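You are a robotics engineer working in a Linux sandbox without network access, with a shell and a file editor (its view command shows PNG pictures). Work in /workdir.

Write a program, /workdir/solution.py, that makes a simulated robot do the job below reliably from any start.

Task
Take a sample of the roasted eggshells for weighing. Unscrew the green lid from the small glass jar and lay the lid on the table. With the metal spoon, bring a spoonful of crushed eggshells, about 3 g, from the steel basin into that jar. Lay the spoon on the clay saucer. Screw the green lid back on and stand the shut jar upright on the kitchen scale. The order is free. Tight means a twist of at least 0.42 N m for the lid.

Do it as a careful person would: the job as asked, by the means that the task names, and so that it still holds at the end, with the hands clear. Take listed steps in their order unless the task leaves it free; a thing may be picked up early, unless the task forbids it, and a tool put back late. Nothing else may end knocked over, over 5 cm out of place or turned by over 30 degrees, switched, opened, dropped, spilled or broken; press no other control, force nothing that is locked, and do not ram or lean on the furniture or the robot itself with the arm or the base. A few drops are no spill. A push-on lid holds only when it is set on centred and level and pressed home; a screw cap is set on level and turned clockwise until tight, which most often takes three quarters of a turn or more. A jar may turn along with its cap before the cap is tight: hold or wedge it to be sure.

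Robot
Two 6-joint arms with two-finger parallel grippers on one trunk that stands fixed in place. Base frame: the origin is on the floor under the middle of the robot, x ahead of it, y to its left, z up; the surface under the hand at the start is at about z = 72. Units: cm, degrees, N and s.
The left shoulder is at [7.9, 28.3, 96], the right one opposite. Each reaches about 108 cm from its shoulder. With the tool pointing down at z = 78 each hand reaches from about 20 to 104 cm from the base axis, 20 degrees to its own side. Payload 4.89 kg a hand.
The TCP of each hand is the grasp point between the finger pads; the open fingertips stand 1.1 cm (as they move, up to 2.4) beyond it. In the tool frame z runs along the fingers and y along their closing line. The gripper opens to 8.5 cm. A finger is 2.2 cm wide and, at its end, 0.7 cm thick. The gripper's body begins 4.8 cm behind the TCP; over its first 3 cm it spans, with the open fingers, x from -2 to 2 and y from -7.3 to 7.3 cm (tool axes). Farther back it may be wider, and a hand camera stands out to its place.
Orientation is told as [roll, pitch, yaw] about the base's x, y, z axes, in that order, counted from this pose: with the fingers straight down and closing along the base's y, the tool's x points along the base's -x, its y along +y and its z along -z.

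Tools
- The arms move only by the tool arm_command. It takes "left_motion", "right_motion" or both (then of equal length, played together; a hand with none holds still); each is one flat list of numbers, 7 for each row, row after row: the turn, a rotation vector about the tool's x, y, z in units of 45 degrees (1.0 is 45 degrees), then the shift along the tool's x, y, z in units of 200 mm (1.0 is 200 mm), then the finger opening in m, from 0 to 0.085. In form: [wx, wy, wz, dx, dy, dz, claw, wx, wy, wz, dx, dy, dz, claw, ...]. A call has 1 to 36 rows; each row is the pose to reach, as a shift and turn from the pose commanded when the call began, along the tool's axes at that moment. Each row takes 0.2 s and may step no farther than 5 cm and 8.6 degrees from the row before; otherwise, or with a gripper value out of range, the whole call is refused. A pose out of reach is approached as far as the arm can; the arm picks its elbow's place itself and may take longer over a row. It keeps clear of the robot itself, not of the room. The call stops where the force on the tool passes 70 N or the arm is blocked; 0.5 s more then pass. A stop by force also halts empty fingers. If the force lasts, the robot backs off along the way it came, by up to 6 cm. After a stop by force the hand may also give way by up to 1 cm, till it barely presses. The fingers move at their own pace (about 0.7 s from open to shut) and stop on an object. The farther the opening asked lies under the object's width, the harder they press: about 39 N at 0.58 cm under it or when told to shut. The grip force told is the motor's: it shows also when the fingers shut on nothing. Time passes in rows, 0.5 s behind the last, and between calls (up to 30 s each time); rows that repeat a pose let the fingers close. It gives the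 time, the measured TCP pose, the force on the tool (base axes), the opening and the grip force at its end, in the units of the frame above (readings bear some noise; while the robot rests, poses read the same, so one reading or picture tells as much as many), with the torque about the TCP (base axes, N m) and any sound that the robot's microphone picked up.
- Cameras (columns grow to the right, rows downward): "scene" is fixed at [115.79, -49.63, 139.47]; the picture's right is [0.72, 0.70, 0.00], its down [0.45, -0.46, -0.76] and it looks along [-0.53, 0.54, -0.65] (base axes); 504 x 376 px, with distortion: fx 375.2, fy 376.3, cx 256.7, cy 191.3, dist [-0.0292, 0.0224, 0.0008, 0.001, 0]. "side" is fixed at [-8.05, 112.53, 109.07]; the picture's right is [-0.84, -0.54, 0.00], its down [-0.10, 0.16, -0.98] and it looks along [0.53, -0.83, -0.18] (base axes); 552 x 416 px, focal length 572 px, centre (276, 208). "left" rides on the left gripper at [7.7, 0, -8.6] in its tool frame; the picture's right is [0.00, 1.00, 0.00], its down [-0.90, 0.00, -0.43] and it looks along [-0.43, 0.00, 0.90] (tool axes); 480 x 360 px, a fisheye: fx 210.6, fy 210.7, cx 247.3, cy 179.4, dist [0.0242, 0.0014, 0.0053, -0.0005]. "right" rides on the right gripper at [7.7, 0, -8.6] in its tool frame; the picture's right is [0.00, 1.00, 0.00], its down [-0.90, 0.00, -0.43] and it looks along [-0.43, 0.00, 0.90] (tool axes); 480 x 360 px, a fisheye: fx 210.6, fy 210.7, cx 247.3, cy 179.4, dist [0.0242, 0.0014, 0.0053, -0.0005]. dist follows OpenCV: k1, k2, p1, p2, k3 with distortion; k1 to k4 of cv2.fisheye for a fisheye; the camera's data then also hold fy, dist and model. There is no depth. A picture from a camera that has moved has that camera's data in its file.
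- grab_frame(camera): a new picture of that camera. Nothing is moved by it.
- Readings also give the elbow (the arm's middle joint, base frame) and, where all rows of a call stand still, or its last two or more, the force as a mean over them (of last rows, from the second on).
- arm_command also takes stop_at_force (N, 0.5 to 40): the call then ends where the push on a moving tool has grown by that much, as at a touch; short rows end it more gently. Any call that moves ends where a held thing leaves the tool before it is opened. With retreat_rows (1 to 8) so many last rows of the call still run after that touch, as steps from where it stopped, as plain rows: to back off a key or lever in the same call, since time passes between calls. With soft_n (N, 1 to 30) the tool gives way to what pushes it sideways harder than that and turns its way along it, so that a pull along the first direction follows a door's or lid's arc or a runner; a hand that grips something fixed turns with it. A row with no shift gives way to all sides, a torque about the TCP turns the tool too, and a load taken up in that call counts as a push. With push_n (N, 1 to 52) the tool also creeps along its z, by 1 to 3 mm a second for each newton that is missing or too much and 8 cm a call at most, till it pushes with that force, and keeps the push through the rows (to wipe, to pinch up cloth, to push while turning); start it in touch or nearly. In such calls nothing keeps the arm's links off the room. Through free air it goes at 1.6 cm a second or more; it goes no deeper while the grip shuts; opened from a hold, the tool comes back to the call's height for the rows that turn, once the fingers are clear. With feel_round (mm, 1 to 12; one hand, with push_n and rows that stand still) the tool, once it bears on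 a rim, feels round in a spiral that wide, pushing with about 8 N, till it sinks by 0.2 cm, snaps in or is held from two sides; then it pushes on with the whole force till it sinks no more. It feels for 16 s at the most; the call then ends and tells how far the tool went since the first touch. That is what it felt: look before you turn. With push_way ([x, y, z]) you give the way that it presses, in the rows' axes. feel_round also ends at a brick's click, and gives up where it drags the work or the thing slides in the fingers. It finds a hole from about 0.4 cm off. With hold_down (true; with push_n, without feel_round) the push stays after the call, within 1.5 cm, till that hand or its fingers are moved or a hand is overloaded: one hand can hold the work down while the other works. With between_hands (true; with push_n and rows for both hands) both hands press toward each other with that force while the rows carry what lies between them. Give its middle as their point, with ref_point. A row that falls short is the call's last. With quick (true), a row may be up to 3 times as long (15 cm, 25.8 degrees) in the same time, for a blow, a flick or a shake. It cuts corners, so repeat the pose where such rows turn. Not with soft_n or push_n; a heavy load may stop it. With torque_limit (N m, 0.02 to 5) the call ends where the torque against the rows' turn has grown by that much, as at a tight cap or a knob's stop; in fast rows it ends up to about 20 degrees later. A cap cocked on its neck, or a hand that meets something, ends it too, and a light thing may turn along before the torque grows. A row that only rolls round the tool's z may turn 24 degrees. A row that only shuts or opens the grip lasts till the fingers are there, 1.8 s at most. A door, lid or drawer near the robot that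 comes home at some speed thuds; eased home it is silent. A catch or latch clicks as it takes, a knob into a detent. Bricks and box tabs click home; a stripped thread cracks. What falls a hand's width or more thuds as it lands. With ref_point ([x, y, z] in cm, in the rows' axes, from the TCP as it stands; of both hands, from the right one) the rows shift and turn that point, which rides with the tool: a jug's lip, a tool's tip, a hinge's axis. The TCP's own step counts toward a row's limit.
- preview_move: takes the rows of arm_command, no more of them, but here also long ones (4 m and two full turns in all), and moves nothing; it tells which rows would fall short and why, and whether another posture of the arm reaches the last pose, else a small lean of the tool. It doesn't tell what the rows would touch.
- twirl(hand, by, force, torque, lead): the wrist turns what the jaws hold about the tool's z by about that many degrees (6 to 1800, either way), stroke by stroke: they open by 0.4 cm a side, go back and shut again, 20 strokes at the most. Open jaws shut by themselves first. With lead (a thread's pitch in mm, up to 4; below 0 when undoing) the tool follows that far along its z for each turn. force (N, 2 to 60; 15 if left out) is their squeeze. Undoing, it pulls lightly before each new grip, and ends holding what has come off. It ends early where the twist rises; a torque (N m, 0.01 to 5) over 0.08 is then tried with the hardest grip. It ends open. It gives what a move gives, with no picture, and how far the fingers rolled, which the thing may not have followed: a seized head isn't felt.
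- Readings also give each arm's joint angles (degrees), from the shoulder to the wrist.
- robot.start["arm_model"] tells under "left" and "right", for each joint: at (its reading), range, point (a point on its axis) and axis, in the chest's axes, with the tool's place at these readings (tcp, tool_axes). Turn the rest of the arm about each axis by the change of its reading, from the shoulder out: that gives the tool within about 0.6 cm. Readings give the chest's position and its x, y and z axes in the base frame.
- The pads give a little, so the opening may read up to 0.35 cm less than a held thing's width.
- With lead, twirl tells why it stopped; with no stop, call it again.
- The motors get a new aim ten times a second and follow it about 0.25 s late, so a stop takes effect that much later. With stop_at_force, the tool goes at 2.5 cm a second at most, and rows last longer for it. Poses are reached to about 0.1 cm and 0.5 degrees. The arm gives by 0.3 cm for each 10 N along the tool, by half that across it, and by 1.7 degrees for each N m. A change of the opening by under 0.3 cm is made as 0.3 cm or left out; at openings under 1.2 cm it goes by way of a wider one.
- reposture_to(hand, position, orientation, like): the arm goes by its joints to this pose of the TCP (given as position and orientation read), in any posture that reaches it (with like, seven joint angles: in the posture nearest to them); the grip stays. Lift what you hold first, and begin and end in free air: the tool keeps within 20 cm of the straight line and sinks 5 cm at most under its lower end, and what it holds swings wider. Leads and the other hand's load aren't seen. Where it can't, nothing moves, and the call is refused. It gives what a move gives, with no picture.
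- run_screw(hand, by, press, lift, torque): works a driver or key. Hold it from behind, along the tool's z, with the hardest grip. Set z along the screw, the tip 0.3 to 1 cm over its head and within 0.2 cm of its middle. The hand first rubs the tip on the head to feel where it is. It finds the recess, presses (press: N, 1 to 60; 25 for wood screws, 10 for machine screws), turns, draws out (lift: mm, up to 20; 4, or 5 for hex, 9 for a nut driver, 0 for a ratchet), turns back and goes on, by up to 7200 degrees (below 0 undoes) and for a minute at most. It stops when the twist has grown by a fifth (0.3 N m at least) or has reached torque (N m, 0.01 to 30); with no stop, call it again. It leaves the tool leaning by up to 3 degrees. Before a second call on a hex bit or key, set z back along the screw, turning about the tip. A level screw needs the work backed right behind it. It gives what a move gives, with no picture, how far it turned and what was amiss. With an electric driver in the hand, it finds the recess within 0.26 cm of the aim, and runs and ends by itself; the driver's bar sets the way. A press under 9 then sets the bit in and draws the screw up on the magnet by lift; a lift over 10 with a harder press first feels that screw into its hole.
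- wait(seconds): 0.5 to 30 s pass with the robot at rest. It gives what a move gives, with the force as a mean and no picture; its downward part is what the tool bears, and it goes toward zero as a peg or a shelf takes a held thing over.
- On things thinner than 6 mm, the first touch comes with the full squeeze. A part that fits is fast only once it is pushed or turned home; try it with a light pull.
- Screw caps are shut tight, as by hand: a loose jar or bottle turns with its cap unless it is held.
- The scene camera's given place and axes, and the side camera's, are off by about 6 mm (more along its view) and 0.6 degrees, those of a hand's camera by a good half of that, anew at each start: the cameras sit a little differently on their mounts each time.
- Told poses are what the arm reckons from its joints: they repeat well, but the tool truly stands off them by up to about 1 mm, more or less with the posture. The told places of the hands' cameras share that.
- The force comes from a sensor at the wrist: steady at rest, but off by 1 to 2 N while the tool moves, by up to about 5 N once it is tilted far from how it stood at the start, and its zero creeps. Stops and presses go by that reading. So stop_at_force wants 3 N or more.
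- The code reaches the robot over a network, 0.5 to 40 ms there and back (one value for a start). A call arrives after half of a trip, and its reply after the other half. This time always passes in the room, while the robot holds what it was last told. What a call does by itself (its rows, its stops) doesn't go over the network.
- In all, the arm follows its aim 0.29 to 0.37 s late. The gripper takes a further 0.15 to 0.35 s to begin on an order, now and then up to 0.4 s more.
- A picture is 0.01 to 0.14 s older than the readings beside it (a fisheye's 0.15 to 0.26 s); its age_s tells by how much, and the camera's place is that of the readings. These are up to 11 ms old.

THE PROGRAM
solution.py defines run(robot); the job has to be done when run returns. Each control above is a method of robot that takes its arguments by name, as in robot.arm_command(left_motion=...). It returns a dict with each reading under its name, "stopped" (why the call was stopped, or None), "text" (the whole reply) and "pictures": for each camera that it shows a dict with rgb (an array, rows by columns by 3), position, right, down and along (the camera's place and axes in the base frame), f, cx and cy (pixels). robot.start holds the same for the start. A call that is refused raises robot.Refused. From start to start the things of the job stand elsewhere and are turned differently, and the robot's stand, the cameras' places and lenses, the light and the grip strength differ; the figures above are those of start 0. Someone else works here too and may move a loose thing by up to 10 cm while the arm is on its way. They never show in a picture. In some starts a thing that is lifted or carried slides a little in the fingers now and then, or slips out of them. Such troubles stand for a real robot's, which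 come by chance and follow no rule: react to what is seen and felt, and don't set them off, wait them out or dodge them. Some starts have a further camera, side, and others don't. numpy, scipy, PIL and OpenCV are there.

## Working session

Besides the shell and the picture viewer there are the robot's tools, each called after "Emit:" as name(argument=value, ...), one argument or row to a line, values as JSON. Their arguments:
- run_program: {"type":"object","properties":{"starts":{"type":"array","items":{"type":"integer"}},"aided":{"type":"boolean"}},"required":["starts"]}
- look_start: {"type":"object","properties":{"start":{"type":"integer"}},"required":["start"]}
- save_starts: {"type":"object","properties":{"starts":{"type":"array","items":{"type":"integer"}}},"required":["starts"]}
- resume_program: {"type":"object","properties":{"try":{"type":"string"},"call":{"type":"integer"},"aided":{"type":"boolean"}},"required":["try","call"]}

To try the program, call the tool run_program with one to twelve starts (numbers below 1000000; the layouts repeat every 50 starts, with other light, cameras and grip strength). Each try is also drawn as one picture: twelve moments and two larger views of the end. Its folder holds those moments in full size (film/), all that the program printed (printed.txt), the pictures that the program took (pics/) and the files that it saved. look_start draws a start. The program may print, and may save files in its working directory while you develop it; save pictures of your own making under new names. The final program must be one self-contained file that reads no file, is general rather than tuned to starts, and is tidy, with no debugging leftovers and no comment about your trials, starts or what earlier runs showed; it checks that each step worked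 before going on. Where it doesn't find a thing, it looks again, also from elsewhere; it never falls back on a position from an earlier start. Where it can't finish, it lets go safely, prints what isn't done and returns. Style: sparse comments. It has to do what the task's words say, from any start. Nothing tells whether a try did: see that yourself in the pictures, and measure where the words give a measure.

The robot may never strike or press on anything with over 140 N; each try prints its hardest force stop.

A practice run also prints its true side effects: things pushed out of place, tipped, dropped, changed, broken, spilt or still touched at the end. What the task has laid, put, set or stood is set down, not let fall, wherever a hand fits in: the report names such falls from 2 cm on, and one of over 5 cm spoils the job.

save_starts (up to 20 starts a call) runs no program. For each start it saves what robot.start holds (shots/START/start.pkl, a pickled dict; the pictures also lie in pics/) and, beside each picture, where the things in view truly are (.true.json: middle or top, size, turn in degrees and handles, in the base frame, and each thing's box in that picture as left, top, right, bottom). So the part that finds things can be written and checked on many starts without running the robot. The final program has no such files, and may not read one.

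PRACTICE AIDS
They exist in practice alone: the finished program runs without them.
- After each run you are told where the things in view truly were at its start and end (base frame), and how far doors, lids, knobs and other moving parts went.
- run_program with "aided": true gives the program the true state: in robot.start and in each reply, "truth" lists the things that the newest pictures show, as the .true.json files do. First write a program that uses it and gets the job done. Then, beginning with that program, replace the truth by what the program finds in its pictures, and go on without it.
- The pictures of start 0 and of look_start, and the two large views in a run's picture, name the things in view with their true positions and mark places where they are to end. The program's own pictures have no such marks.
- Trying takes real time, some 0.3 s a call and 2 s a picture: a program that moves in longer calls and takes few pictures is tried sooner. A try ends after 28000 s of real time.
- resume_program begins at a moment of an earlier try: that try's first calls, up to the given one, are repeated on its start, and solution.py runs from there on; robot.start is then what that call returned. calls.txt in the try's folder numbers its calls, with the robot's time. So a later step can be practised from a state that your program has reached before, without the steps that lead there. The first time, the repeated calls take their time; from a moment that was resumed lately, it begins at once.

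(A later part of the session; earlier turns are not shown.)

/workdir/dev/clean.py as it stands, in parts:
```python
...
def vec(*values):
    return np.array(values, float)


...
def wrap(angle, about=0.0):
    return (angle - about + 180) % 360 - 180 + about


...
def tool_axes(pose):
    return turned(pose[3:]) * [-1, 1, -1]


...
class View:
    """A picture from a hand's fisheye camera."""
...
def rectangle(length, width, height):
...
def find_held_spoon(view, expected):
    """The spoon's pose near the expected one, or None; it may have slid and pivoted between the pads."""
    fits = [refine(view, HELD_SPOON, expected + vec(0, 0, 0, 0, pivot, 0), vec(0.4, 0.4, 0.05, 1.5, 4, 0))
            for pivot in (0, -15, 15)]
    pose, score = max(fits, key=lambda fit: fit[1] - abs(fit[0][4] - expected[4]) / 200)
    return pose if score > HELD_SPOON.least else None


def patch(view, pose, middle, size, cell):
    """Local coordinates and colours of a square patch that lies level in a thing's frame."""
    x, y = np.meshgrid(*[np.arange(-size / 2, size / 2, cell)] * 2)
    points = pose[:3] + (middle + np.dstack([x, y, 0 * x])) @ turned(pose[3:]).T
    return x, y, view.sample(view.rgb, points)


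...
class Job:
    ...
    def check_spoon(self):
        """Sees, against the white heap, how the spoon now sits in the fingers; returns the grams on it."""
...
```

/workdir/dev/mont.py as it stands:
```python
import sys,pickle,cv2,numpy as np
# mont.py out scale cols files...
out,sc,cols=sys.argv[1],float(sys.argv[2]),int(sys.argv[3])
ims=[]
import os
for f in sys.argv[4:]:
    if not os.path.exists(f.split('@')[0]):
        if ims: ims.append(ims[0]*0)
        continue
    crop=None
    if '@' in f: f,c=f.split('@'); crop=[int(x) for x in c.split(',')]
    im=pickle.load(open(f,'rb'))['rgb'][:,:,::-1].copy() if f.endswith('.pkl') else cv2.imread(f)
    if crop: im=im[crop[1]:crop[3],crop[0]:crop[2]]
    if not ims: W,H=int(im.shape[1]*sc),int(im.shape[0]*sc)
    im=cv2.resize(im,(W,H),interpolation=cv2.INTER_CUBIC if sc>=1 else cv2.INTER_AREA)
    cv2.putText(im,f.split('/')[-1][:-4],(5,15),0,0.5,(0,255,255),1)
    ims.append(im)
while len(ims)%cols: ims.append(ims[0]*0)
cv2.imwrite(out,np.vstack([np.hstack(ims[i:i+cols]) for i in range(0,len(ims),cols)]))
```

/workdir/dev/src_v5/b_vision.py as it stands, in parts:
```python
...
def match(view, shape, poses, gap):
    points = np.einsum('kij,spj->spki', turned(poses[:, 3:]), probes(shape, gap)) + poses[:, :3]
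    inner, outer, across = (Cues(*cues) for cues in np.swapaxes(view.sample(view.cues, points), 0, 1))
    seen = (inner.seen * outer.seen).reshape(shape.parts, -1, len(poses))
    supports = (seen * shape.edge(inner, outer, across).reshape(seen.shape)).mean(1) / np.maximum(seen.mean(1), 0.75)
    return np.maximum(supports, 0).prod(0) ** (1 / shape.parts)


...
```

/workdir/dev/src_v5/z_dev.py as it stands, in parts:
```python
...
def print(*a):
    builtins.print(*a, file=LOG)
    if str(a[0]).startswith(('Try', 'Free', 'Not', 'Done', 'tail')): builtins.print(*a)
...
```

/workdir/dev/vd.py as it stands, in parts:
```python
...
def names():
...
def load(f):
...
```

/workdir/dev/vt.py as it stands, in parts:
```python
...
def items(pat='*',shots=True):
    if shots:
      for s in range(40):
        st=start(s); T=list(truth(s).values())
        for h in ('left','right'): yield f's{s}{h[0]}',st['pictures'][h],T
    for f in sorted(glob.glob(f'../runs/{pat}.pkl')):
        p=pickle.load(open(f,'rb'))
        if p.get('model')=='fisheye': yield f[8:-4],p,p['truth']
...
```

View /workdir/runs/019_start118/film.png

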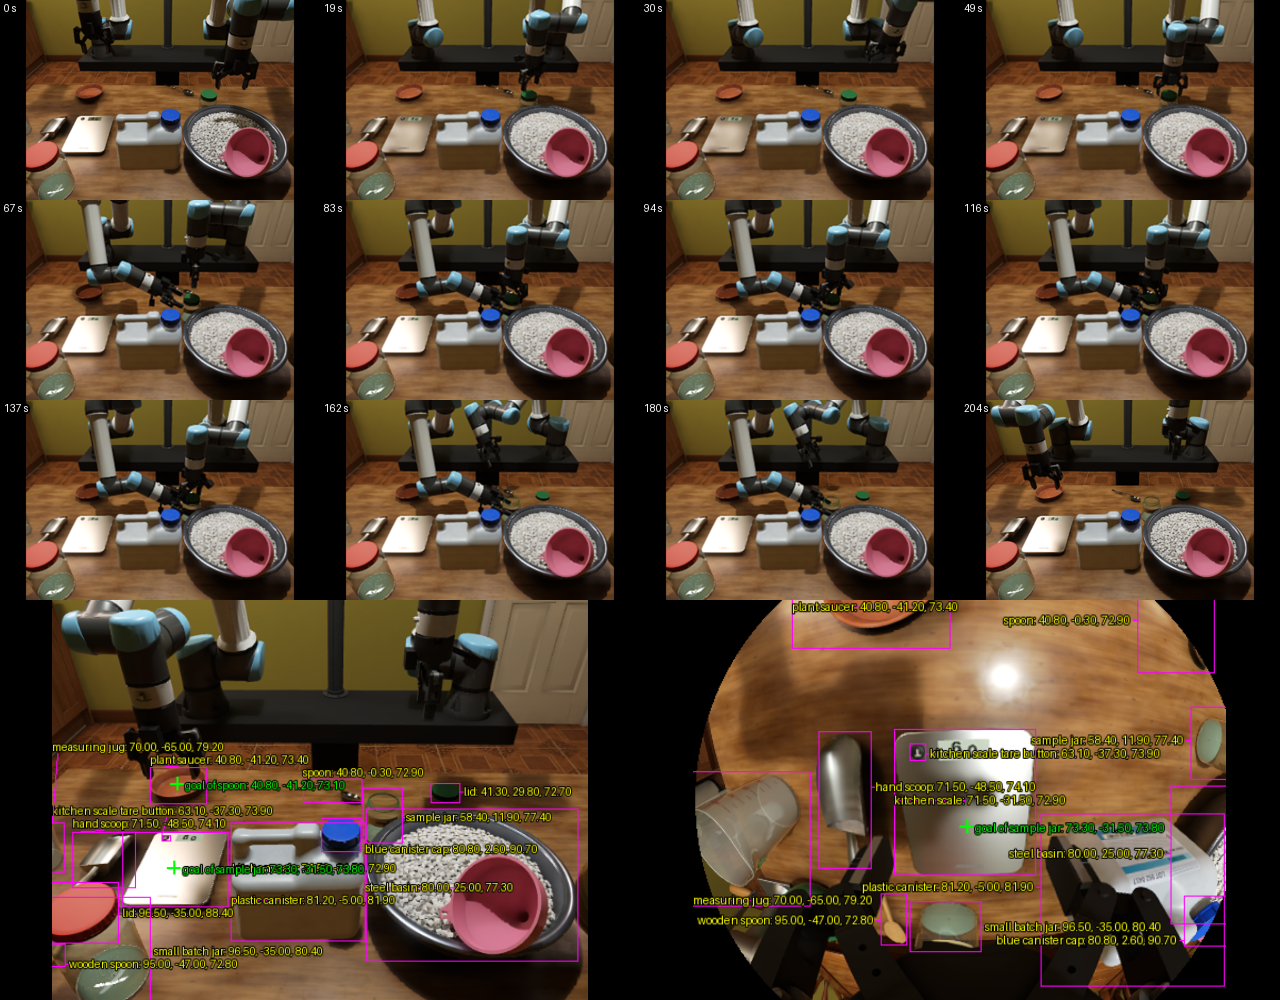

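```bash
cd /workdir/dev; ./lg 019_start108 196 250 | sed -E 's/mid.*//' | cut -c1-150; ./lg 019_start108 612 632 | cut -c1-190
```

```text
 FIND spoon [44.48 38.31 72. ] yaw 57.3 score 0.37 z 72.00 
198 take_spoon t 261.1 l [44.47 38.39 77.08] [0.1 29.9 -122.4] F [-1.9 2.5 -0.7] Tz -0.22 w 0.0 26.8
199 take_spoon t 263.1 l [44.49 38.37 75.71] [0.1 29.9 -122.4] F [-2.0 2.4 -0.4] Tz -0.21 w 0.0 26.2 !! [TOUCH]
200 take_spoon t 264.2 l [44.48 38.38 76.18] [0.1 29.9 -122.4] F [-1.8 2.7 -2.3] Tz -0.24 w 0.0 26.2
201 take_spoon t 265.4 l [44.49 38.38 76.18] [0.1 29.9 -122.4] F [-2.0 2.9 -2.0] Tz -0.26 w 2.4 0.0
202 take_spoon t 267.5 l [44.49 38.36 74.64] [0.1 30.0 -122.4] F [-1.2 2.8 -0.5] Tz -0.2 w 2.4 0.1 !! [TOUCH]
203 take_spoon t 268.4 l [44.48 38.35 74.75] [0.1 29.9 -122.4] F [-1.4 2.4 -0.8] Tz -0.19 w 2.4 0.1
204 take_spoon t 269.8 l [44.48 38.35 74.75] [0.1 29.9 -122.4] F [-1.5 2.2 -0.8] Tz -0.2 w 0.93 35.6
205 take_spoon t 271.1 l [44.47 38.35 78.74] [0.1 29.9 -122.4] F [-1.9 3.2 -1.7] Tz -0.27 w 0.93 36.0
206 carry_spoon t 272.3 l [46.23 40.57 78.74] [0.1 29.9 -119.8] F [-1.7 2.1 -0.9] Tz -0.21 w 0.93 35.8
207 fill_jar t 275.4 l [57.54 27.31 94.8] [0.0 30.1 -149.9] F [-1.0 2.3 -2.1] Tz -0.2 w 0.93 35.6
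208 sweep t 276.5 l [57.5 27.26 92.16] [-0.2 41.9 -150.1] F [-2.0 2.8 -1.8] Tz -0.36 w 0.93 35.8
 HELD [ 58.2 27.62 89.47 32.94 -12.06 0. ] change [ 0.2 0.08 -0.01 3.04 -0.26 0. ] score 0.38 
 FLAKES spoon 0.04 skim 1.10 scoop 0
211 sweep t 279.9 l [58.84 26.02 94.42] [-0.1 -5.2 -150.0] F [-0.3 0.7 -0.5] Tz 0.0 w 0.93 35.7
212 sweep t 284.3 l [57.79 27.5 89.41] [0.0 54.8 -150.1] F [-1.8 3.7 -2.4] Tz -0.52 w 0.93 35.8
213 sweep t 285.5 l [57.29 27.21 92.18] [-0.1 41.6 -150.1] F [-1.7 3.2 -2.3] Tz -0.4 w 0.93 35.7
 HELD [ 57.8 27.51 89.47 33.16 -12.89 0. ] change [-0.18 -0.07 0. 3.26 -1.04 0. ] score 0.36 
 FLAKES spoon 2.37 skim 1.10 scoop 1
216 sweep t 288.6 l [55.08 26.08 93.46] [0.0 3.8 -150.1] F [-0.7 1.2 -1.9] Tz -0.02 w 0.93 35.4
217 sweep t 292.7 l [59.66 28.6 100.87] [-0.1 -1.1 -149.9] F [0.0 0.7 -1.6] Tz 0.01 w 0.93 36.3
218 sweep t 294.7 l [57.52 27.3 92.19] [0.1 40.6 -149.9] F [-1.5 2.9 -1.9] Tz -0.33 w 0.93 36.2
 HELD [58.29 27.73 89.47 32.97 -9.54 0. ] change [ 0.31 0.16 -0. 2.87 2.36 0. ] score 0.37 
 FLAKES spoon 0.00 skim 1.32 scoop 1
221 sweep t 298.0 l [57.99 31.18 94.83] [0.0 -3.9 -150.0] F [0.3 0.5 -0.7] Tz 0.0 w 0.93 35.2
222 sweep t 302.7 l [57.65 27.4 89.32] [0.0 56.0 -149.7] F [-2.2 3.1 -2.4] Tz -0.5 w 0.93 36.0
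223 sweep t 303.8 l [57.13 27.1 92.14] [-0.2 43.0 -149.9] F [-1.9 2.6 -3.1] Tz -0.36 w 0.93 35.5
 HELD [ 57.97 27.58 89.47 33.24 -12.2 0. ] change [-0.03 0.01 0. 3.14 -0.16 0. ] score 0.37 
 FLAKES spoon 1.68 skim 1.32 scoop 2
226 sweep t 306.9 l [54.8 25.9 93.71] [0.1 5.6 -149.8] F [-0.9 1.2 -1.6] Tz -0.03 w 0.93 36.1
227 sweep t 311.0 l [59.39 28.39 101.17] [0.2 1.1 -150.0] F [-0.1 0.5 -1.5] Tz -0.01 w 0.93 35.2
228 sweep t 312.8 l [57.14 27.07 92.19] [-0.1 42.8 -149.9] F [-1.4 2.9 -2.4] Tz -0.35 w 0.93 36.1
 HELD [ 57.95 27.47 89.49 34.38 -12.42 0. ] change [-0.03 -0.09 -0. 4.38 -0.52 0. ] score 0.41 
 FLAKES spoon 0.00 skim 1.57 scoop 2
231 sweep t 316.2 l [61.79 23.11 94.59] [0.0 -4.7 -149.8] F [-0.5 0.8 -0.7] Tz 0.02 w 0.93 35.5
232 sweep t 321.3 l [57.68 27.53 89.34] [0.2 55.3 -149.9] F [-1.7 3.3 -2.2] Tz -0.51 w 0.93 35.8
233 sweep t 322.4 l [57.23 27.26 92.18] [-0.2 42.4 -150.1] F [-1.1 2.7 -2.1] Tz -0.34 w 0.93 35.7
 HELD [ 58.12 27.7 89.47 34.46 -12.87 0. ] change [ 0.1 0.07 -0.02 4.56 -0.75 0. ] score 0.40 
 FLAKES spoon 2.61 skim 1.57 scoop 3
236 sweep t 325.7 l [54.79 25.97 93.72] [0.2 4.4 -150.1] F [-0.3 0.6 -1.3] Tz -0.03 w 0.93 35.3
237 sweep t 329.7 l [59.39 28.47 101.06] [0.0 -0.3 -149.9] F [-0.5 0.6 -0.6] Tz -0.01 w 0.93 35.5
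238 sweep t 331.6 l [57.19 27.12 92.2] [0.0 41.6 -150.0] F [-1.0 2.4 -2.2] Tz -0.3 w 0.27 30.6
 HELD none None
Trying to spoon the sample into the jar: the spoon has slipped.
242 carry_spoon t 337.2 l [44.29 45.0 76.85] [0.0 29.7 -104.8] F [-1.0 2.8 0.0] Tz -0.12 w 0.27 30.1
243 lay_spoon t 339.5 l [44.33 45.0 75.16] [0.0 30.0 -104.9] F [-0.8 2.1 0.3] Tz -0.14 w 0.27 30.3 !! [TOUCH]
244 lay_spoon t 340.5 l [44.32 45.0 75.16] [0.0 30.0 -104.9] F [-0.7 2.5 0.0] Tz -0.13 w 0.27 30.4 !! [TOUCH]
245 lay_spoon t 341.7 l [44.32 45.0 75.16] [0.0 30.0 -104.9] F [-1.3 1.7 -0.2] Tz -0.14 w 2.4 0.1
246 lay_spoon t 343.0 l [44.31 45.01 79.17] [-0.1 30.0 -104.9] F [-0.9 2.3 -0.5] Tz -0.13 w 2.4 0.1
247 lay_spoon t 344.9 l [44.36 45.0 88.13] [-0.1 29.5 -105.0] F [-1.7 2.9 -0.3] Tz -0.19 w 8.52 0.1
248 free_hands t 345.7 l [44.36 45.0 88.12] [-0.1 29.5 -105.0] F [-1.6 2.6 -0.5] Tz -0.18 w 8.52 0.2
249 look_into_jar t 348.6 l [50.96 19.81 89.02] [-0.1 25.0 -150.1] F [-1.4 1.7 -2.0] Tz -0.17 w 8.52 0.0
612 take_spoon t 912.1 l [44.92 46.48 75.96] [-0.1 30.2 -104.7] F [-1.4 2.3 0.6] Tz -0.13 w 0.0 26.0 !! [TOUCH]
613 take_spoon t 913.2 l [44.9 46.47 76.46] [-0.1 30.2 -104.7] F [-1.4 2.5 -0.7] Tz -0.15 w 0.0 25.7
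614 take_spoon t 914.7 l [44.9 46.47 76.46] [-0.1 30.2 -104.7] F [-1.3 2.3 -0.7] Tz -0.13 w 2.4 0.0
615 take_spoon t 917.0 l [44.91 46.48 74.62] [-0.1 30.2 -104.7] F [-1.5 2.9 0.4] Tz -0.15 w 2.4 0.0 !! [TOUCH]
616 take_spoon t 917.8 l [44.92 46.46 74.73] [-0.1 30.2 -104.7] F [-1.4 3.3 -0.4] Tz -0.15 w 2.4 0.2
617 take_spoon t 919.3 l [44.92 46.46 74.74] [-0.1 30.2 -104.7] F [-1.0 3.1 -0.2] Tz -0.1 w 0.75 36.0
618 take_spoon t 920.5 l [44.89 46.48 78.79] [-0.1 30.1 -104.7] F [-1.2 2.9 -0.5] Tz -0.15 w 0.75 35.8
619 put_spoon_away PREVIEW left hand would fall short: row 8 (row 8: the arm would meet the other arm; short by 11.0 cm and 0.0 degrees; no clear posture reaches the l
620 put_spoon_away PREVIEW left hand would fall short: row 7 8 (row 7: the arm would meet the other arm; short by 6.6 cm and 6.0 degrees; no clear posture reaches the
622 carry_spoon t 926.9 l [34.47 -30.58 80.27] [0.1 22.9 142.9] F [0.0 0.8 -2.0] Tz -0.05 w 0.75 35.8
623 put_spoon_away PREVIEW left hand would fall short: row 3 (row 3: the arm would meet the other arm; short by 11.0 cm and 0.0 degrees; no clear posture reaches the l
624 put_spoon_away PREVIEW left hand would fall short: row 2 3 (row 2: the arm would meet the other arm; short by 1.4 cm and 21.0 degrees; no clear posture reaches th
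626 put_spoon_away t 928.2 l [34.5 -30.58 87.3] [0.1 22.8 142.9] F [-0.6 0.1 -2.4] Tz -0.01 w 0.75 35.9
 FIND plant saucer [ 36.22 -33.06 72. ] yaw 0.0 score 0.44 z 72.18 
629 put_spoon_away PREVIEW left hand would fall short: row 2 3 (row 2: the arm would meet the other arm; short by 0.6 cm and 4.0 degrees; no clear posture reaches the
630 put_spoon_away PREVIEW left hand would fall short: row 2 3 (row 2: the arm would meet the other arm; short by 2.1 cm and 25.0 degrees; no clear posture reaches th
631 put_spoon_away PREVIEW left hand would fall short: row 1 (row 1: the arm would meet the other arm; short by 2.9 cm and 0.0 degrees; no clear posture reaches the la
632 put_spoon_away PREVIEW left hand would fall short: row 2 3 4 (row 2: the arm would meet the other arm; short by 1.1 cm and 16.0 degrees; no clear posture reaches
```

```bash
cd /workdir/dev; d=../runs/019_start108; ls $d/*check_spoon.pkl | sed 's/$/@130,0,400,260/' > f.txt; python mont.py m.png 0.8 7 $(sed -n '1,14p' f.txt); for d in ../runs/019_*; do ls $d/p*_end.pkl|tail -1|sed 's/$/@140,60,360,300/'; done > f.txt; python mont.py m2.png 1.0 6 $(cat f.txt)
```

```text
(no output)
```

View /workdir/dev/m.png

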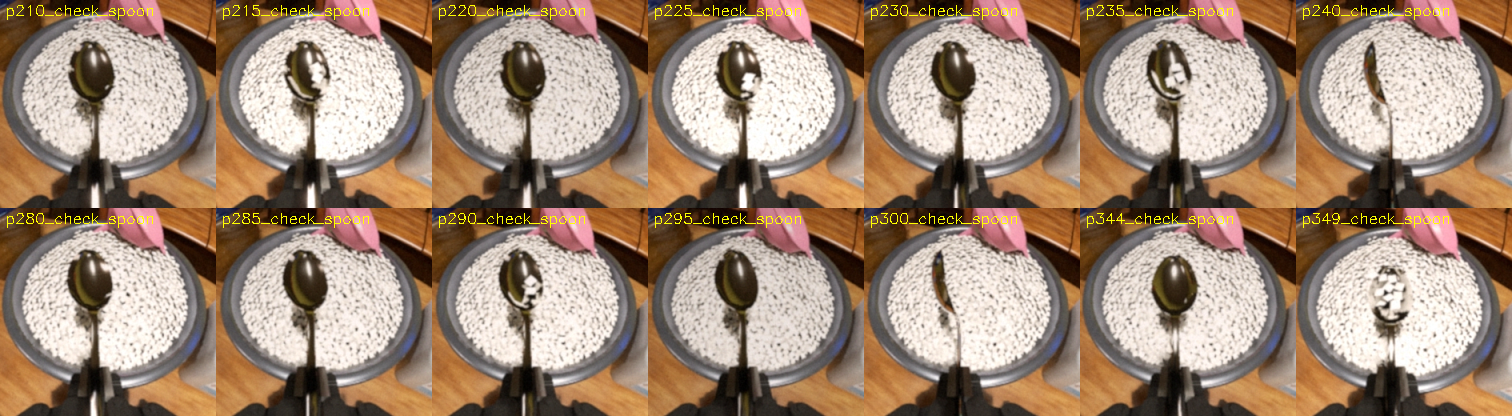

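View /workdir/dev/m2.png

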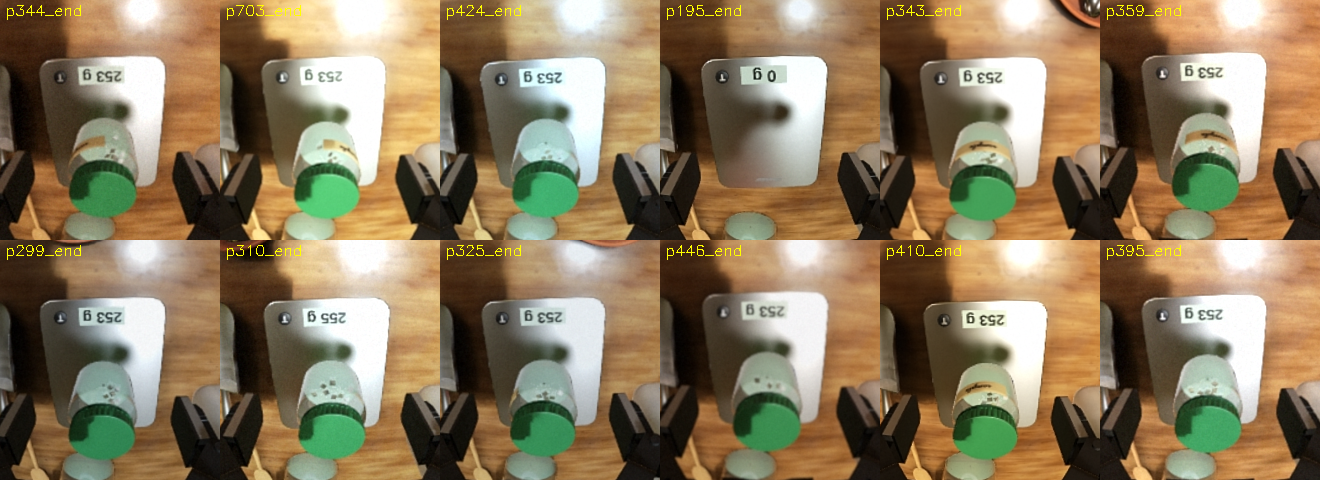

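```bash
cd /workdir/dev; cat > pairs.py <<'E'
import glob,re,pickle,os
out=[]
for d in sorted(glob.glob('/workdir/runs/0*_start*')):
    f=d+'/log.txt'
    if not os.path.exists(f): continue
    n=None;last=None;have=0;pic=None;held=None;ok=True
    for l in open(f):
        m=re.match(r'(\d+) \S*?(\w+) PIC',l)
        if m: pic=f'{d}/p{int(m[1]):03d}_{m[2]}.pkl'
        m=re.match(r'\s+HELD \[([^\]]*)\]',l)
        if m: held=[float(x) for x in m[1].split()]
        m=re.match(r'\s+FLAKES spoon ([\d.]+)',l)
        if m: last=(pic,float(m[1]),held)
        if l.startswith('Trying'): last=None
        m=re.match(r'\s+FLAKES jar ([\d.]+)',l)
        if m:
            c=float(m[1])
            if last and os.path.exists(last[0]): out.append((*last,c-have,have,pic))
            have=c; last=None
pickle.dump(out,open('pairs.pkl','wb'))
import collections
print(len(out),collections.Counter(o[0].split('/')[3][:3] for o in out))
print(' '.join(f'{o[1]:.1f}>{o[3]:.0f}' for o in sorted(out,key=lambda o:o[1]) if o[0].split('/')[3][:3]>='015'))
E
python pairs.py; cat vj.py
```

```text
103 Counter({'018': 21, '019': 19, '016': 17, '017': 17, '015': 16, '014': 13})
1.0>1 1.0>2 1.0>1 1.3>1 1.3>2 1.4>2 1.4>2 1.5>2 1.5>1 1.6>1 1.6>2 1.6>2 1.7>0 1.7>2 1.7>0 1.8>3 1.8>4 2.1>1 2.1>2 2.1>3 2.3>4 2.4>4 2.4>3 2.5>2 2.5>3 2.8>3 3.0>3 3.0>3 3.2>4 3.3>5 3.5>3 3.6>1 3.7>4 3.7>2 3.7>5 3.8>0 3.8>5 3.9>4 3.9>6 4.5>6 4.5>4 4.6>4 4.7>5 4.8>4 4.8>6 5.0>4 5.1>4 5.3>7 5.3>6 5.3>7 5.5>9 5.5>9 5.6>9 6.1>7 6.1>5 6.2>4 6.3>7 6.4>6 6.6>5 6.7>6 7.0>7 7.0>9 7.3>9 7.3>8 7.4>8 7.5>9 7.6>7 7.6>8 7.6>9 7.8>9 7.9>8 7.9>8 8.0>10 8.0>5 8.0>9 8.2>6 8.2>9 8.2>9 8.3>7 8.3>8 8.3>9 8.4>8 8.5>8 8.5>10 8.6>10 8.9>9 8.9>11 9.0>9 9.0>8 9.1>9
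import sys,pickle,glob; sys.path.insert(0,'/workdir/dev')
from clean import *
ims=[]
for d in sorted(glob.glob(f'../runs/{sys.argv[1]}_start*')):
    fs=sorted(glob.glob(d+'/p*look_into_jar.pkl'))
    pairs=list(zip(fs[::2],fs[1::2]))
    for pair in pairs[-1:] if len(sys.argv)<3 else pairs:
        ps=[pickle.load(open(f,'rb')) for f in pair]
        vs=[View(p,0 if p['shift'] is None else tool_axes(p['pose']['left'])@p['shift']) for p in ps]
        g=grams_in_jar(vs,ps[0]['jar'])
        for v in vs:
            x,y,c=patch(v,vec(*at(ps[0]['jar'],TABLE),0,0,0),1.0*UP,10,0.04)
            im=np.uint8(np.moveaxis(c,0,-1))[:,:,::-1].copy()
            cv2.putText(im,d[17:]+' '+pair[0].split('/')[-1][:4]+' n=%s'%(g and g/FLAKE),(5,15),0,0.5,(0,255,255),1); ims.append(im)
while len(ims)%6: ims.append(ims[0]*0)
cv2.imwrite('m.png',np.vstack([np.hstack(ims[i:i+6]) for i in range(0,len(ims),6)]))
```

```bash
cd /workdir/dev; cat > vp.py <<'E'
import sys,pickle,glob; sys.path.insert(0,'/workdir/dev')
from clean import *
P=[o for o in pickle.load(open('pairs.pkl','rb')) if o[0].split('/')[3][:3]>='015' and o[4]==0]
ims=[]
for f,est,held,n,have,_ in sorted(P,key=lambda o:(o[3],o[1])):
    p=pickle.load(open(f,'rb')); v=View(p,0 if p['shift'] is None else tool_axes(p['pose']['left'])@p['shift'])
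    x,y,c=patch(v,np.array(held),vec(9.45,0,1.25),8,0.04)
    im=np.uint8(np.moveaxis(c,0,-1))[:,:,::-1].transpose(1,0,2)[::-1,35:-35].copy()
    s=f.split('/')[3]; cv2.rectangle(im,(0,0),(200,14),(0,0,0),-1)
    cv2.putText(im,f'{s[1:3]}_{s[9:]} {est:.1f}>{n:.0f}',(2,11),0,0.42,(0,255,255),1); ims.append(im)
while len(ims)%12: ims.append(ims[0]*0)
cv2.imwrite('m.png',np.vstack([np.hstack(ims[i:i+12]) for i in range(0,len(ims),12)]))
E
python vp.py
```

```text
(no output)
```

View /workdir/dev/m.png

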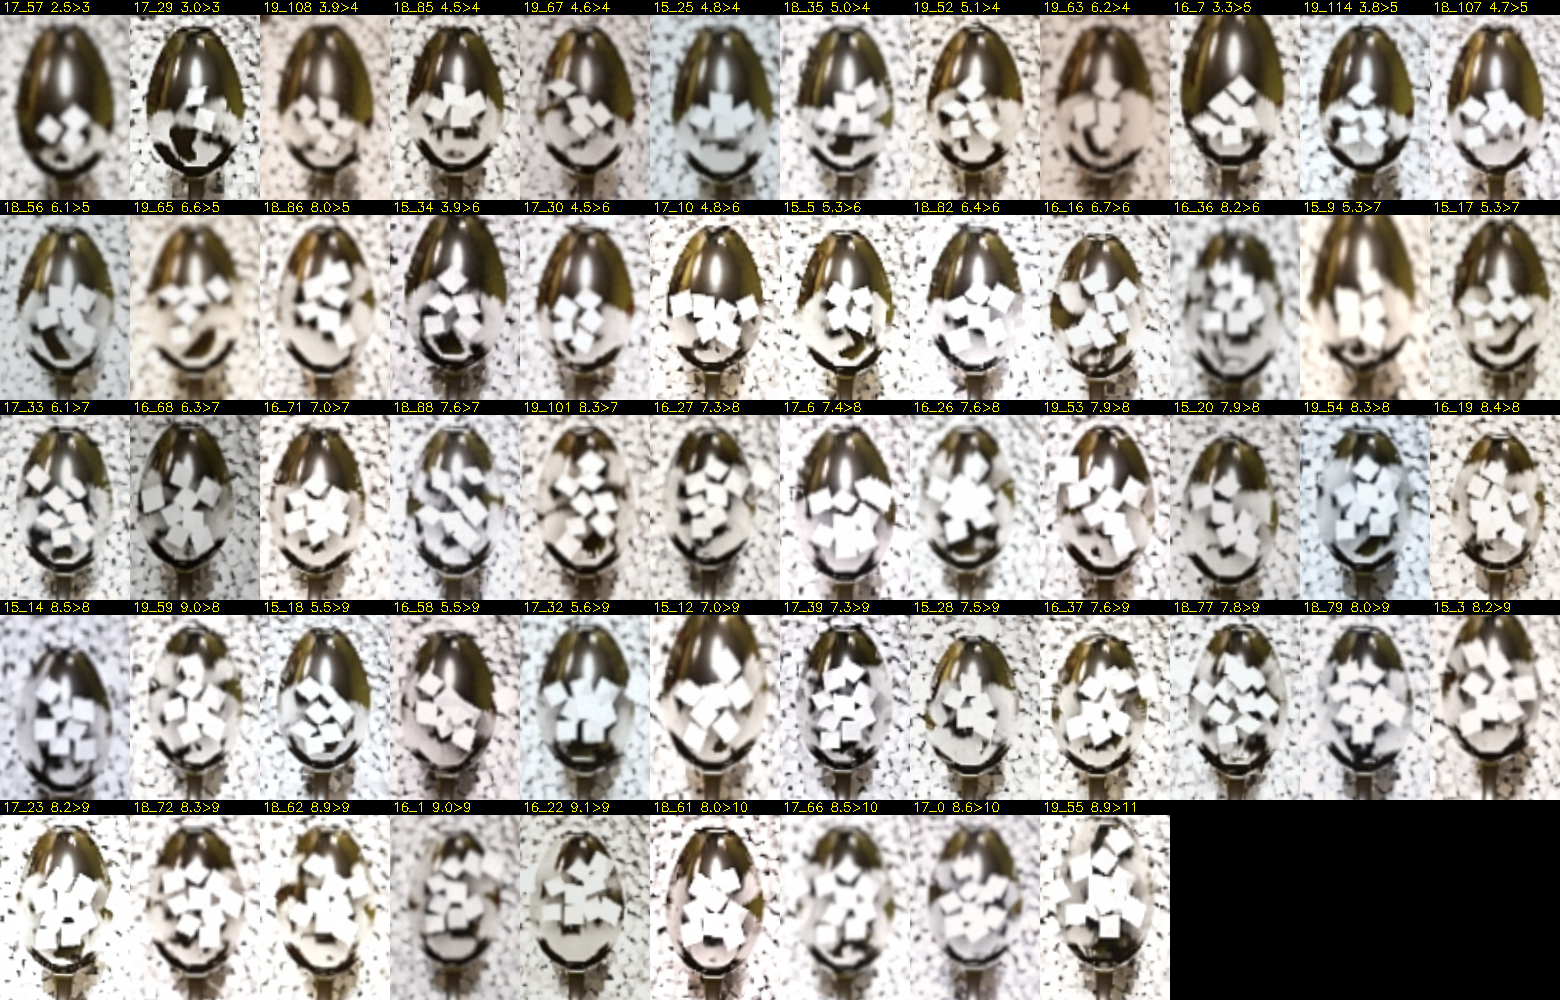

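```bash
cd /workdir/dev; cat > fe.py <<'E'
import sys,pickle,glob,os; sys.path.insert(0,'/workdir/dev')
from clean import *
from multiprocessing import Pool
P=[o for o in pickle.load(open('pairs.pkl','rb')) if o[0].split('/')[3][:3]>='015']
def one(o):
    f,est,held,n,have,_=o
    p=pickle.load(open(f,'rb')); hand=p['pose']['left']; v=View(p,0 if p['shift'] is None else tool_axes(hand)@p['shift'])
    off,lean=p['held']
    pose=find_held_spoon(v,vec(*hand[:3]+tool_axes(hand)@off,hand[3]+180,lean-hand[4],0))
    if pose is None: pose=np.array(held)
    x,y,c=patch(v,pose,vec(9.45,0,1.25),8,0.05)
    return f.split('/')[3],est,n,have,x,y,c
with Pool(8) as pool: D=pool.map(one,P)
pickle.dump(D,open('fe.pkl','wb'))
E
time python fe.py; cat > fe2.py <<'E'
import pickle,numpy as np,itertools,cv2
from scipy import ndimage
D=pickle.load(open('fe.pkl','rb'))
fix={'019_start55':12,'018_start61':9,'017_start66':9,'017_start0':9,'018_start77':10,'018_start86':6}
F={};N=[];names=[]
for s,est,n,have,x,y,c in D:
    if have==0: n=fix.get(s,n)
    if n<=0: continue
    r=np.hypot(x/3,y/(1.92*(1-x/30))); w=c.min(0); ref=np.percentile(w[r>1.15],90); w=w/ref
    f={}
    for t in (.5,.7,.85,.95):
        for rr in (.7,.93):
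            for lo in (-3,-1.5,-1,0,1):
                f[f'{t},{rr},{lo}']=np.mean(w[(r<rr)&(x>lo)]>t)
            f[f'{t},{rr},ramp']=np.average(w[r<rr]>t,weights=(x+3)[r<rr])
    for k,v in f.items(): F.setdefault(k,[]).append(v)
    N.append(n); names.append(s)
N=np.array(N); F={k:np.array(v) for k,v in F.items()}
def loo(X):
    H=X@np.linalg.pinv(X); e=(N-H@N)/(1-np.diag(H)); return e
R=[]
for k in F:
    e=loo(np.c_[np.ones(len(N)),F[k],F[k]**2]); R.append((e.std(),k,e.max(),e.min(),e[names.index('019_start55')]))
for r in sorted(R)[:8]+[r for r in R if r[1]=='0.5,0.93,-3']: print(np.round(r[0],2),r[1],np.round(r[2:],1))
R=[]
for a,b in itertools.combinations(F,2):
    e=loo(np.c_[np.ones(len(N)),F[a],F[b]]); R.append((e.std(),a+' '+b,e.max(),e.min(),e[names.index('019_start55')]))
for r in sorted(R)[:5]: print(np.round(r[0],2),r[1],np.round(r[2:],1))
E
python fe2.py
```

```text
0.99 0.95,0.7,ramp [ 2.5 -1.8  2.2]
0.99 0.85,0.7,ramp [ 2.8 -2.4  1.9]
1.03 0.85,0.7,-1.5 [ 2.9 -2.3  2.1]
1.05 0.95,0.7,-1.5 [ 2.9 -2.   2.2]
1.06 0.85,0.7,-3 [ 2.6 -2.7  2.6]
1.07 0.7,0.7,-1.5 [ 3.1 -2.7  2.5]
1.07 0.7,0.7,ramp [ 3.  -2.5  2.4]
1.07 0.95,0.93,ramp [ 3.2 -2.6  3.2]
1.22 0.5,0.93,-3 [ 3.  -2.6  3. ]
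0.95 0.5,0.93,-1 0.95,0.7,-3 [ 2.6 -1.8  1.4]
0.96 0.5,0.93,-1.5 0.95,0.7,-3 [ 2.6 -1.9  1.8]
0.96 0.5,0.93,ramp 0.95,0.7,-3 [ 2.6 -1.7  1.4]
0.96 0.7,0.7,ramp 0.95,0.7,-3 [ 2.5 -1.9  2. ]
0.96 0.7,0.93,-1 0.95,0.7,-3 [ 2.5 -1.8  1.3]
real	0m13.837s
user	0m26.646s
sys	0m0.378s
```

```bash
cd /workdir/dev; cat > fe0.py <<'E'
import sys,pickle,glob,os; sys.path.insert(0,'/workdir/dev')
from clean import *
from multiprocessing import Pool
def one(f):
    p=pickle.load(open(f,'rb')); hand=p['pose']['left']; v=View(p,0 if p['shift'] is None else tool_axes(hand)@p['shift'])
    off,lean=p['held']
    pose=find_held_spoon(v,vec(*hand[:3]+tool_axes(hand)@off,hand[3]+180,lean-hand[4],0))
    if pose is None: return None
    return (f.split('/')[3],0,0,0,*patch(v,pose,vec(9.45,0,1.25),8,0.05))
fs=[sorted(glob.glob(d+'/p*check_spoon.pkl'))[:1] for d in sorted(glob.glob('/workdir/runs/01[5-9]_start*'))]
with Pool(8) as pool: D=[d for d in pool.map(one,sum(fs,[])) if d]
pickle.dump(D,open('fe0.pkl','wb'))
E
python fe0.py; cat > fe3.py <<'E'
import pickle,numpy as np,itertools
np.set_printoptions(precision=2,suppress=True,linewidth=200)
D=[d for d in pickle.load(open('fe.pkl','rb')) if d[2]>0]; Z=pickle.load(open('fe0.pkl','rb'))
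fix={'019_start55':12,'018_start61':9,'017_start66':9,'017_start0':9,'018_start77':10,'018_start86':6}
N=np.array([fix.get(d[0],d[2]) if d[3]==0 else d[2] for d in D]); i55=[d[0] for d in D].index('019_start55')
x,y=D[0][4:6]; r=np.hypot(x/3,y/(1.92*(1-x/30)))
W=np.array([d[6].min(0)/np.percentile(d[6].min(0)[r>1.15],90) for d in D+Z])
ramp=lambda v,a,b: np.clip((v-a)/(b-a),0,1)
def feat(lo,hi,rr,k):
    w=(r<rr)*(x+k); return (ramp(W,lo,hi)*w).sum((1,2))/w.sum()
R=[]
for p in itertools.product((.3,.5,.7,.85),(.9,1.,1.1),(.6,.7,.8,.93),(3,4,6,30)):
    F=feat(*p); f,z=F[:len(D)],F[len(D):]
    X=np.c_[np.ones(len(N)),f,f**2]; H=X@np.linalg.pinv(X); e=(N-H@N)/(1-np.diag(H))
    R.append((e.std(),p,e.max(),e.min(),e[i55],z.mean(),z.max(),np.sort(f)[:3]))
R.sort(key=lambda r:r[0])
for q in R[:10]+[q for q in R if q[1][2]==.93][:3]+[q for q in R if q[1][2]==.8][:3]: print('%.2f'%q[0],q[1],np.array(q[2:7]),q[7])
for p in (R[0][1],(.5,1.,.8,4)):
    F=feat(*p); print(p,'zero',np.sort(F[len(D):])[[0,20,40,-3,-2,-1]])
    for n in np.unique(N): print(n,np.sort(F[:len(D)][N==n]))
E
python fe3.py
```

```text
0.98 (0.7, 1.0, 0.7, 4) [ 2.68 -2.06  2.    0.06  0.07] [0.06 0.06 0.08]
0.98 (0.7, 1.0, 0.7, 6) [ 2.59 -2.06  2.14  0.05  0.07] [0.06 0.06 0.08]
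0.98 (0.7, 1.0, 0.7, 3) [ 2.77 -2.06  1.96  0.06  0.08] [0.06 0.06 0.08]
0.99 (0.85, 0.9, 0.7, 3) [ 2.73 -2.14  1.87  0.06  0.07] [0.06 0.06 0.07]
0.99 (0.85, 0.9, 0.7, 4) [ 2.62 -2.16  1.9   0.05  0.07] [0.05 0.06 0.07]
0.99 (0.7, 1.1, 0.7, 6) [ 2.73 -2.1   2.23  0.04  0.05] [0.04 0.05 0.06]
1.00 (0.7, 1.1, 0.7, 4) [ 2.81 -2.07  2.11  0.05  0.06] [0.05 0.05 0.06]
1.00 (0.85, 1.0, 0.7, 3) [ 2.93 -1.75  2.11  0.05  0.06] [0.04 0.04 0.06]
1.00 (0.7, 0.9, 0.7, 4) [ 2.83 -2.44  2.07  0.07  0.08] [0.07 0.07 0.09]
1.00 (0.7, 0.9, 0.7, 6) [ 2.76 -2.49  2.22  0.06  0.08] [0.07 0.07 0.1 ]
1.05 (0.7, 1.0, 0.93, 3) [ 2.53 -2.52  1.5   0.04  0.05] [0.04 0.04 0.05]
1.06 (0.85, 1.0, 0.93, 3) [ 2.61 -2.37  2.59  0.03  0.04] [0.03 0.03 0.03]
1.06 (0.7, 1.1, 0.93, 3) [ 2.59 -2.48  1.54  0.03  0.04] [0.03 0.03 0.03]
1.01 (0.85, 1.0, 0.8, 3) [ 2.74 -2.08  2.12  0.04  0.05] [0.04 0.04 0.04]
1.02 (0.7, 1.0, 0.8, 3) [ 2.61 -2.44  1.64  0.05  0.06] [0.05 0.05 0.06]
1.02 (0.7, 1.0, 0.8, 4) [ 2.5  -2.5   1.64  0.05  0.06] [0.06 0.06 0.06]Traceback (most recent call last):
  File "/workdir/dev/fe3.py", line 19, in <module>
    F=feat(*p); print(p,'zero',np.sort(F[len(D):])[[0,20,40,-3,-2,-1]])
                               ~~~~~~~~~~~~~~~~~~~^^^^^^^^^^^^^^^^^^^^
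IndexError: index 40 is out of bounds for axis 0 with size 34
```

```bash
cd /workdir/dev; sed -n '1,10p' fe3.py > fe4.py; cat >> fe4.py <<'E'
cover=((W>.5)*(r<.93)).sum((1,2))/(r<.93).sum(); core=feat(.7,1.,.7,3)
old=np.interp(cover,[0.09,0.12,0.3,0.45,0.65,0.8,0.9],[0,1,2.2,3.9,7.5,10.3,14])
for a in (0,.15,.25,.35,.5,1):
    F=a*cover+(1-a)*core; f=F[:len(D)]
    X=np.c_[np.ones(len(N)),f,f**2]; H=X@np.linalg.pinv(X); e=(N-H@N)/(1-np.diag(H)); print(a,np.array([e.std(),e.max(),e.min(),e[i55]]),np.linalg.pinv(X)@N)
print('zero cover',np.sort(cover[len(D):])[[0,15,-3,-2,-1]],'core',np.sort(core[len(D):])[[0,15,-2,-1]])
for n in np.unique(N): print(n,np.sort(core[:len(D)][N==n]), np.sort(cover[:len(D)][N==n]) if n<4 else '')
E
python fe4.py
```

```text
0 [ 0.98  2.77 -2.06  1.96] [-0.3  19.92 -3.87]
0.15 [ 1.    2.82 -2.1   1.91] [-0.28 16.75  0.45]
0.25 [ 1.02  2.85 -2.13  1.93] [-0.22 14.71  2.91]
0.35 [ 1.03  2.88 -2.15  1.99] [-0.15 12.8   4.99]
0.5 [ 1.07  2.9  -2.24  2.13] [-0.03 10.3   7.31]
1 [ 1.22  3.04 -2.64  2.97] [0.15 5.87 9.07]
zero cover [0.06 0.07 0.08 0.09 0.09] core [0.05 0.06 0.08 0.08]
1.0 [0.06 0.08 0.09 0.1  0.1  0.11 0.12] [0.12 0.12 0.16 0.21 0.24 0.28 0.28]
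2.0 [0.06 0.11 0.11 0.11 0.12 0.12 0.13 0.13 0.14 0.14 0.23] [0.12 0.19 0.19 0.22 0.22 0.23 0.25 0.26 0.28 0.33 0.43]
3.0 [0.1  0.14 0.17 0.17 0.18 0.18 0.18 0.25] [0.24 0.29 0.32 0.33 0.35 0.37 0.37 0.42]
4.0 [0.16 0.16 0.17 0.19 0.22 0.24 0.25 0.29 0.29 0.29 0.31 0.33] 
5.0 [0.23 0.26 0.26 0.29 0.33 0.35] 
6.0 [0.28 0.29 0.33 0.37 0.4  0.41 0.42 0.45] 
7.0 [0.28 0.31 0.35 0.41 0.41 0.41 0.45] 
8.0 [0.4  0.44 0.44 0.46 0.46 0.47 0.5  0.52 0.52] 
9.0 [0.36 0.4  0.41 0.42 0.45 0.46 0.47 0.5  0.5  0.5  0.51 0.52 0.53 0.53 0.54 0.56 0.59] 
10.0 [0.49] 
12.0 [0.61] 
```

```bash
cd /workdir/dev; cat > roll.py <<'E'
import sys,pickle,glob,re,os; sys.path.insert(0,'/workdir/dev')
from clean import *
from multiprocessing import Pool
J=[]
for d in sorted(glob.glob('/workdir/runs/01[6-9]_start*')):
    fresh=None; zs=[]
    for l in open(d+'/log.txt'):
        m=re.match(r'(\d+) \S*take_spoon t .*? l \[([^\]]*)\].* w ([\d.]+) ([\d.]+)',l)
        if m:
            zs.append(float(m[2].split(',')[2]))
            if .5<float(m[3])<1.4: fresh=(float(m[3]),float(m[4]),zs[-7],zs[-2])
        m=re.match(r'(\d+) \S*check_spoon PIC',l)
        if m and fresh: J.append((f'{d}/p{int(m[1]):03d}_check_spoon.pkl',fresh)); fresh=None
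def one(j):
    f,fresh=j
    p=pickle.load(open(f,'rb')); hand=p['pose']['left']; v=View(p,0 if p['shift'] is None else tool_axes(hand)@p['shift'])
    off,lean=p['held']; e=vec(*hand[:3]+tool_axes(hand)@off,hand[3]+180,lean-hand[4],0)
    pose=find_held_spoon(v,e)
    if pose is None: pose=e
    x,y,c=patch(v,pose,vec(9.45,0,1.25),8,0.05)
    w=c.min(0); dark=ndimage.binary_fill_holes(ndimage.binary_opening(w<np.percentile(w,90)/2,iterations=3))
    r=np.hypot(x/3,y/1.92); hl=(r<.6)*np.maximum(w-np.percentile(w[r<.6],90),0)
    im=np.uint8(np.moveaxis(c,0,-1))[:,:,::-1].transpose(1,0,2)[::-1,28:-28].copy()
    s=f.split('/')[3]; s=f'{s[1:3]}_{s[9:]}'; cv2.rectangle(im,(0,0),(200,14),(0,0,0),-1); cv2.putText(im,f'{s} {fresh[0]}',(2,11),0,0.42,(0,255,255),1)
    return s,fresh,wrap(pose[3]-e[3]),(hl*y).sum()/hl.sum(),im
with Pool(8) as pool: R=pool.map(one,J)
R.sort(key=lambda r:r[1][0])
print(' | '.join('%s w%.2f z%.2f dy%.1f'%(r[0],r[1][0],r[1][2],r[2]) for r in R))
ims=[r[4] for r in R]
while len(ims)%15: ims.append(ims[0]*0)
cv2.imwrite('m.png',np.vstack([np.hstack(ims[i:i+15]) for i in range(0,len(ims),15)]))
E
python roll.py
```

```text
19_101 w0.91 z75.59 dy-0.8 | 19_53 w0.91 z75.69 dy-0.7 | 19_54 w0.91 z75.59 dy-1.7 | 17_32 w0.92 z75.61 dy-1.3 | 17_33 w0.92 z75.60 dy-2.1 | 17_39 w0.92 z75.64 dy-1.7 | 17_57 w0.92 z75.67 dy-1.0 | 17_57 w0.92 z75.65 dy-1.2 | 17_57 w0.92 z75.62 dy-1.3 | 17_6 w0.92 z75.60 dy-1.2 | 17_66 w0.92 z75.61 dy-1.2 | 18_35 w0.92 z75.62 dy-1.3 | 18_56 w0.92 z75.64 dy-1.0 | 18_62 w0.92 z75.59 dy-1.3 | 18_72 w0.92 z75.59 dy-0.7 | 18_77 w0.92 z75.62 dy-1.1 | 18_86 w0.92 z75.64 dy-1.6 | 17_0 w0.93 z75.57 dy-1.4 | 17_10 w0.93 z75.58 dy-1.4 | 17_23 w0.93 z75.64 dy-1.4 | 17_30 w0.93 z75.60 dy0.5 | 18_85 w0.93 z75.64 dy-1.6 | 19_108 w0.93 z75.71 dy3.0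 | 19_108 w0.93 z75.70 dy4.1 | 19_108 w0.93 z75.68 dy-0.9 | 19_108 w0.93 z75.63 dy-1.1 | 19_63 w0.93 z75.65 dy-1.1 | 19_67 w0.93 z75.66 dy-1.2 | 18_107 w0.94 z75.58 dy0.6 | 19_52 w0.94 z75.68 dy-1.2 | 19_59 w0.94 z75.59 dy-1.6 | 18_82 w0.95 z75.54 dy-1.1 | 17_57 w0.96 z75.61 dy-1.2 | 18_61 w0.96 z75.59 dy-1.4 | 18_79 w0.96 z75.56 dy-1.8 | 18_88 w0.96 z75.58 dy-1.2 | 19_55 w0.96 z75.58 dy-1.2 | 17_29 w0.97 z75.55 dy-1.4 | 19_114 w0.97 z75.58 dy0.7 | 19_114 w0.97 z75.58 dy-0.1 | 19_65 w0.97 z75.55 dy-1.7
```

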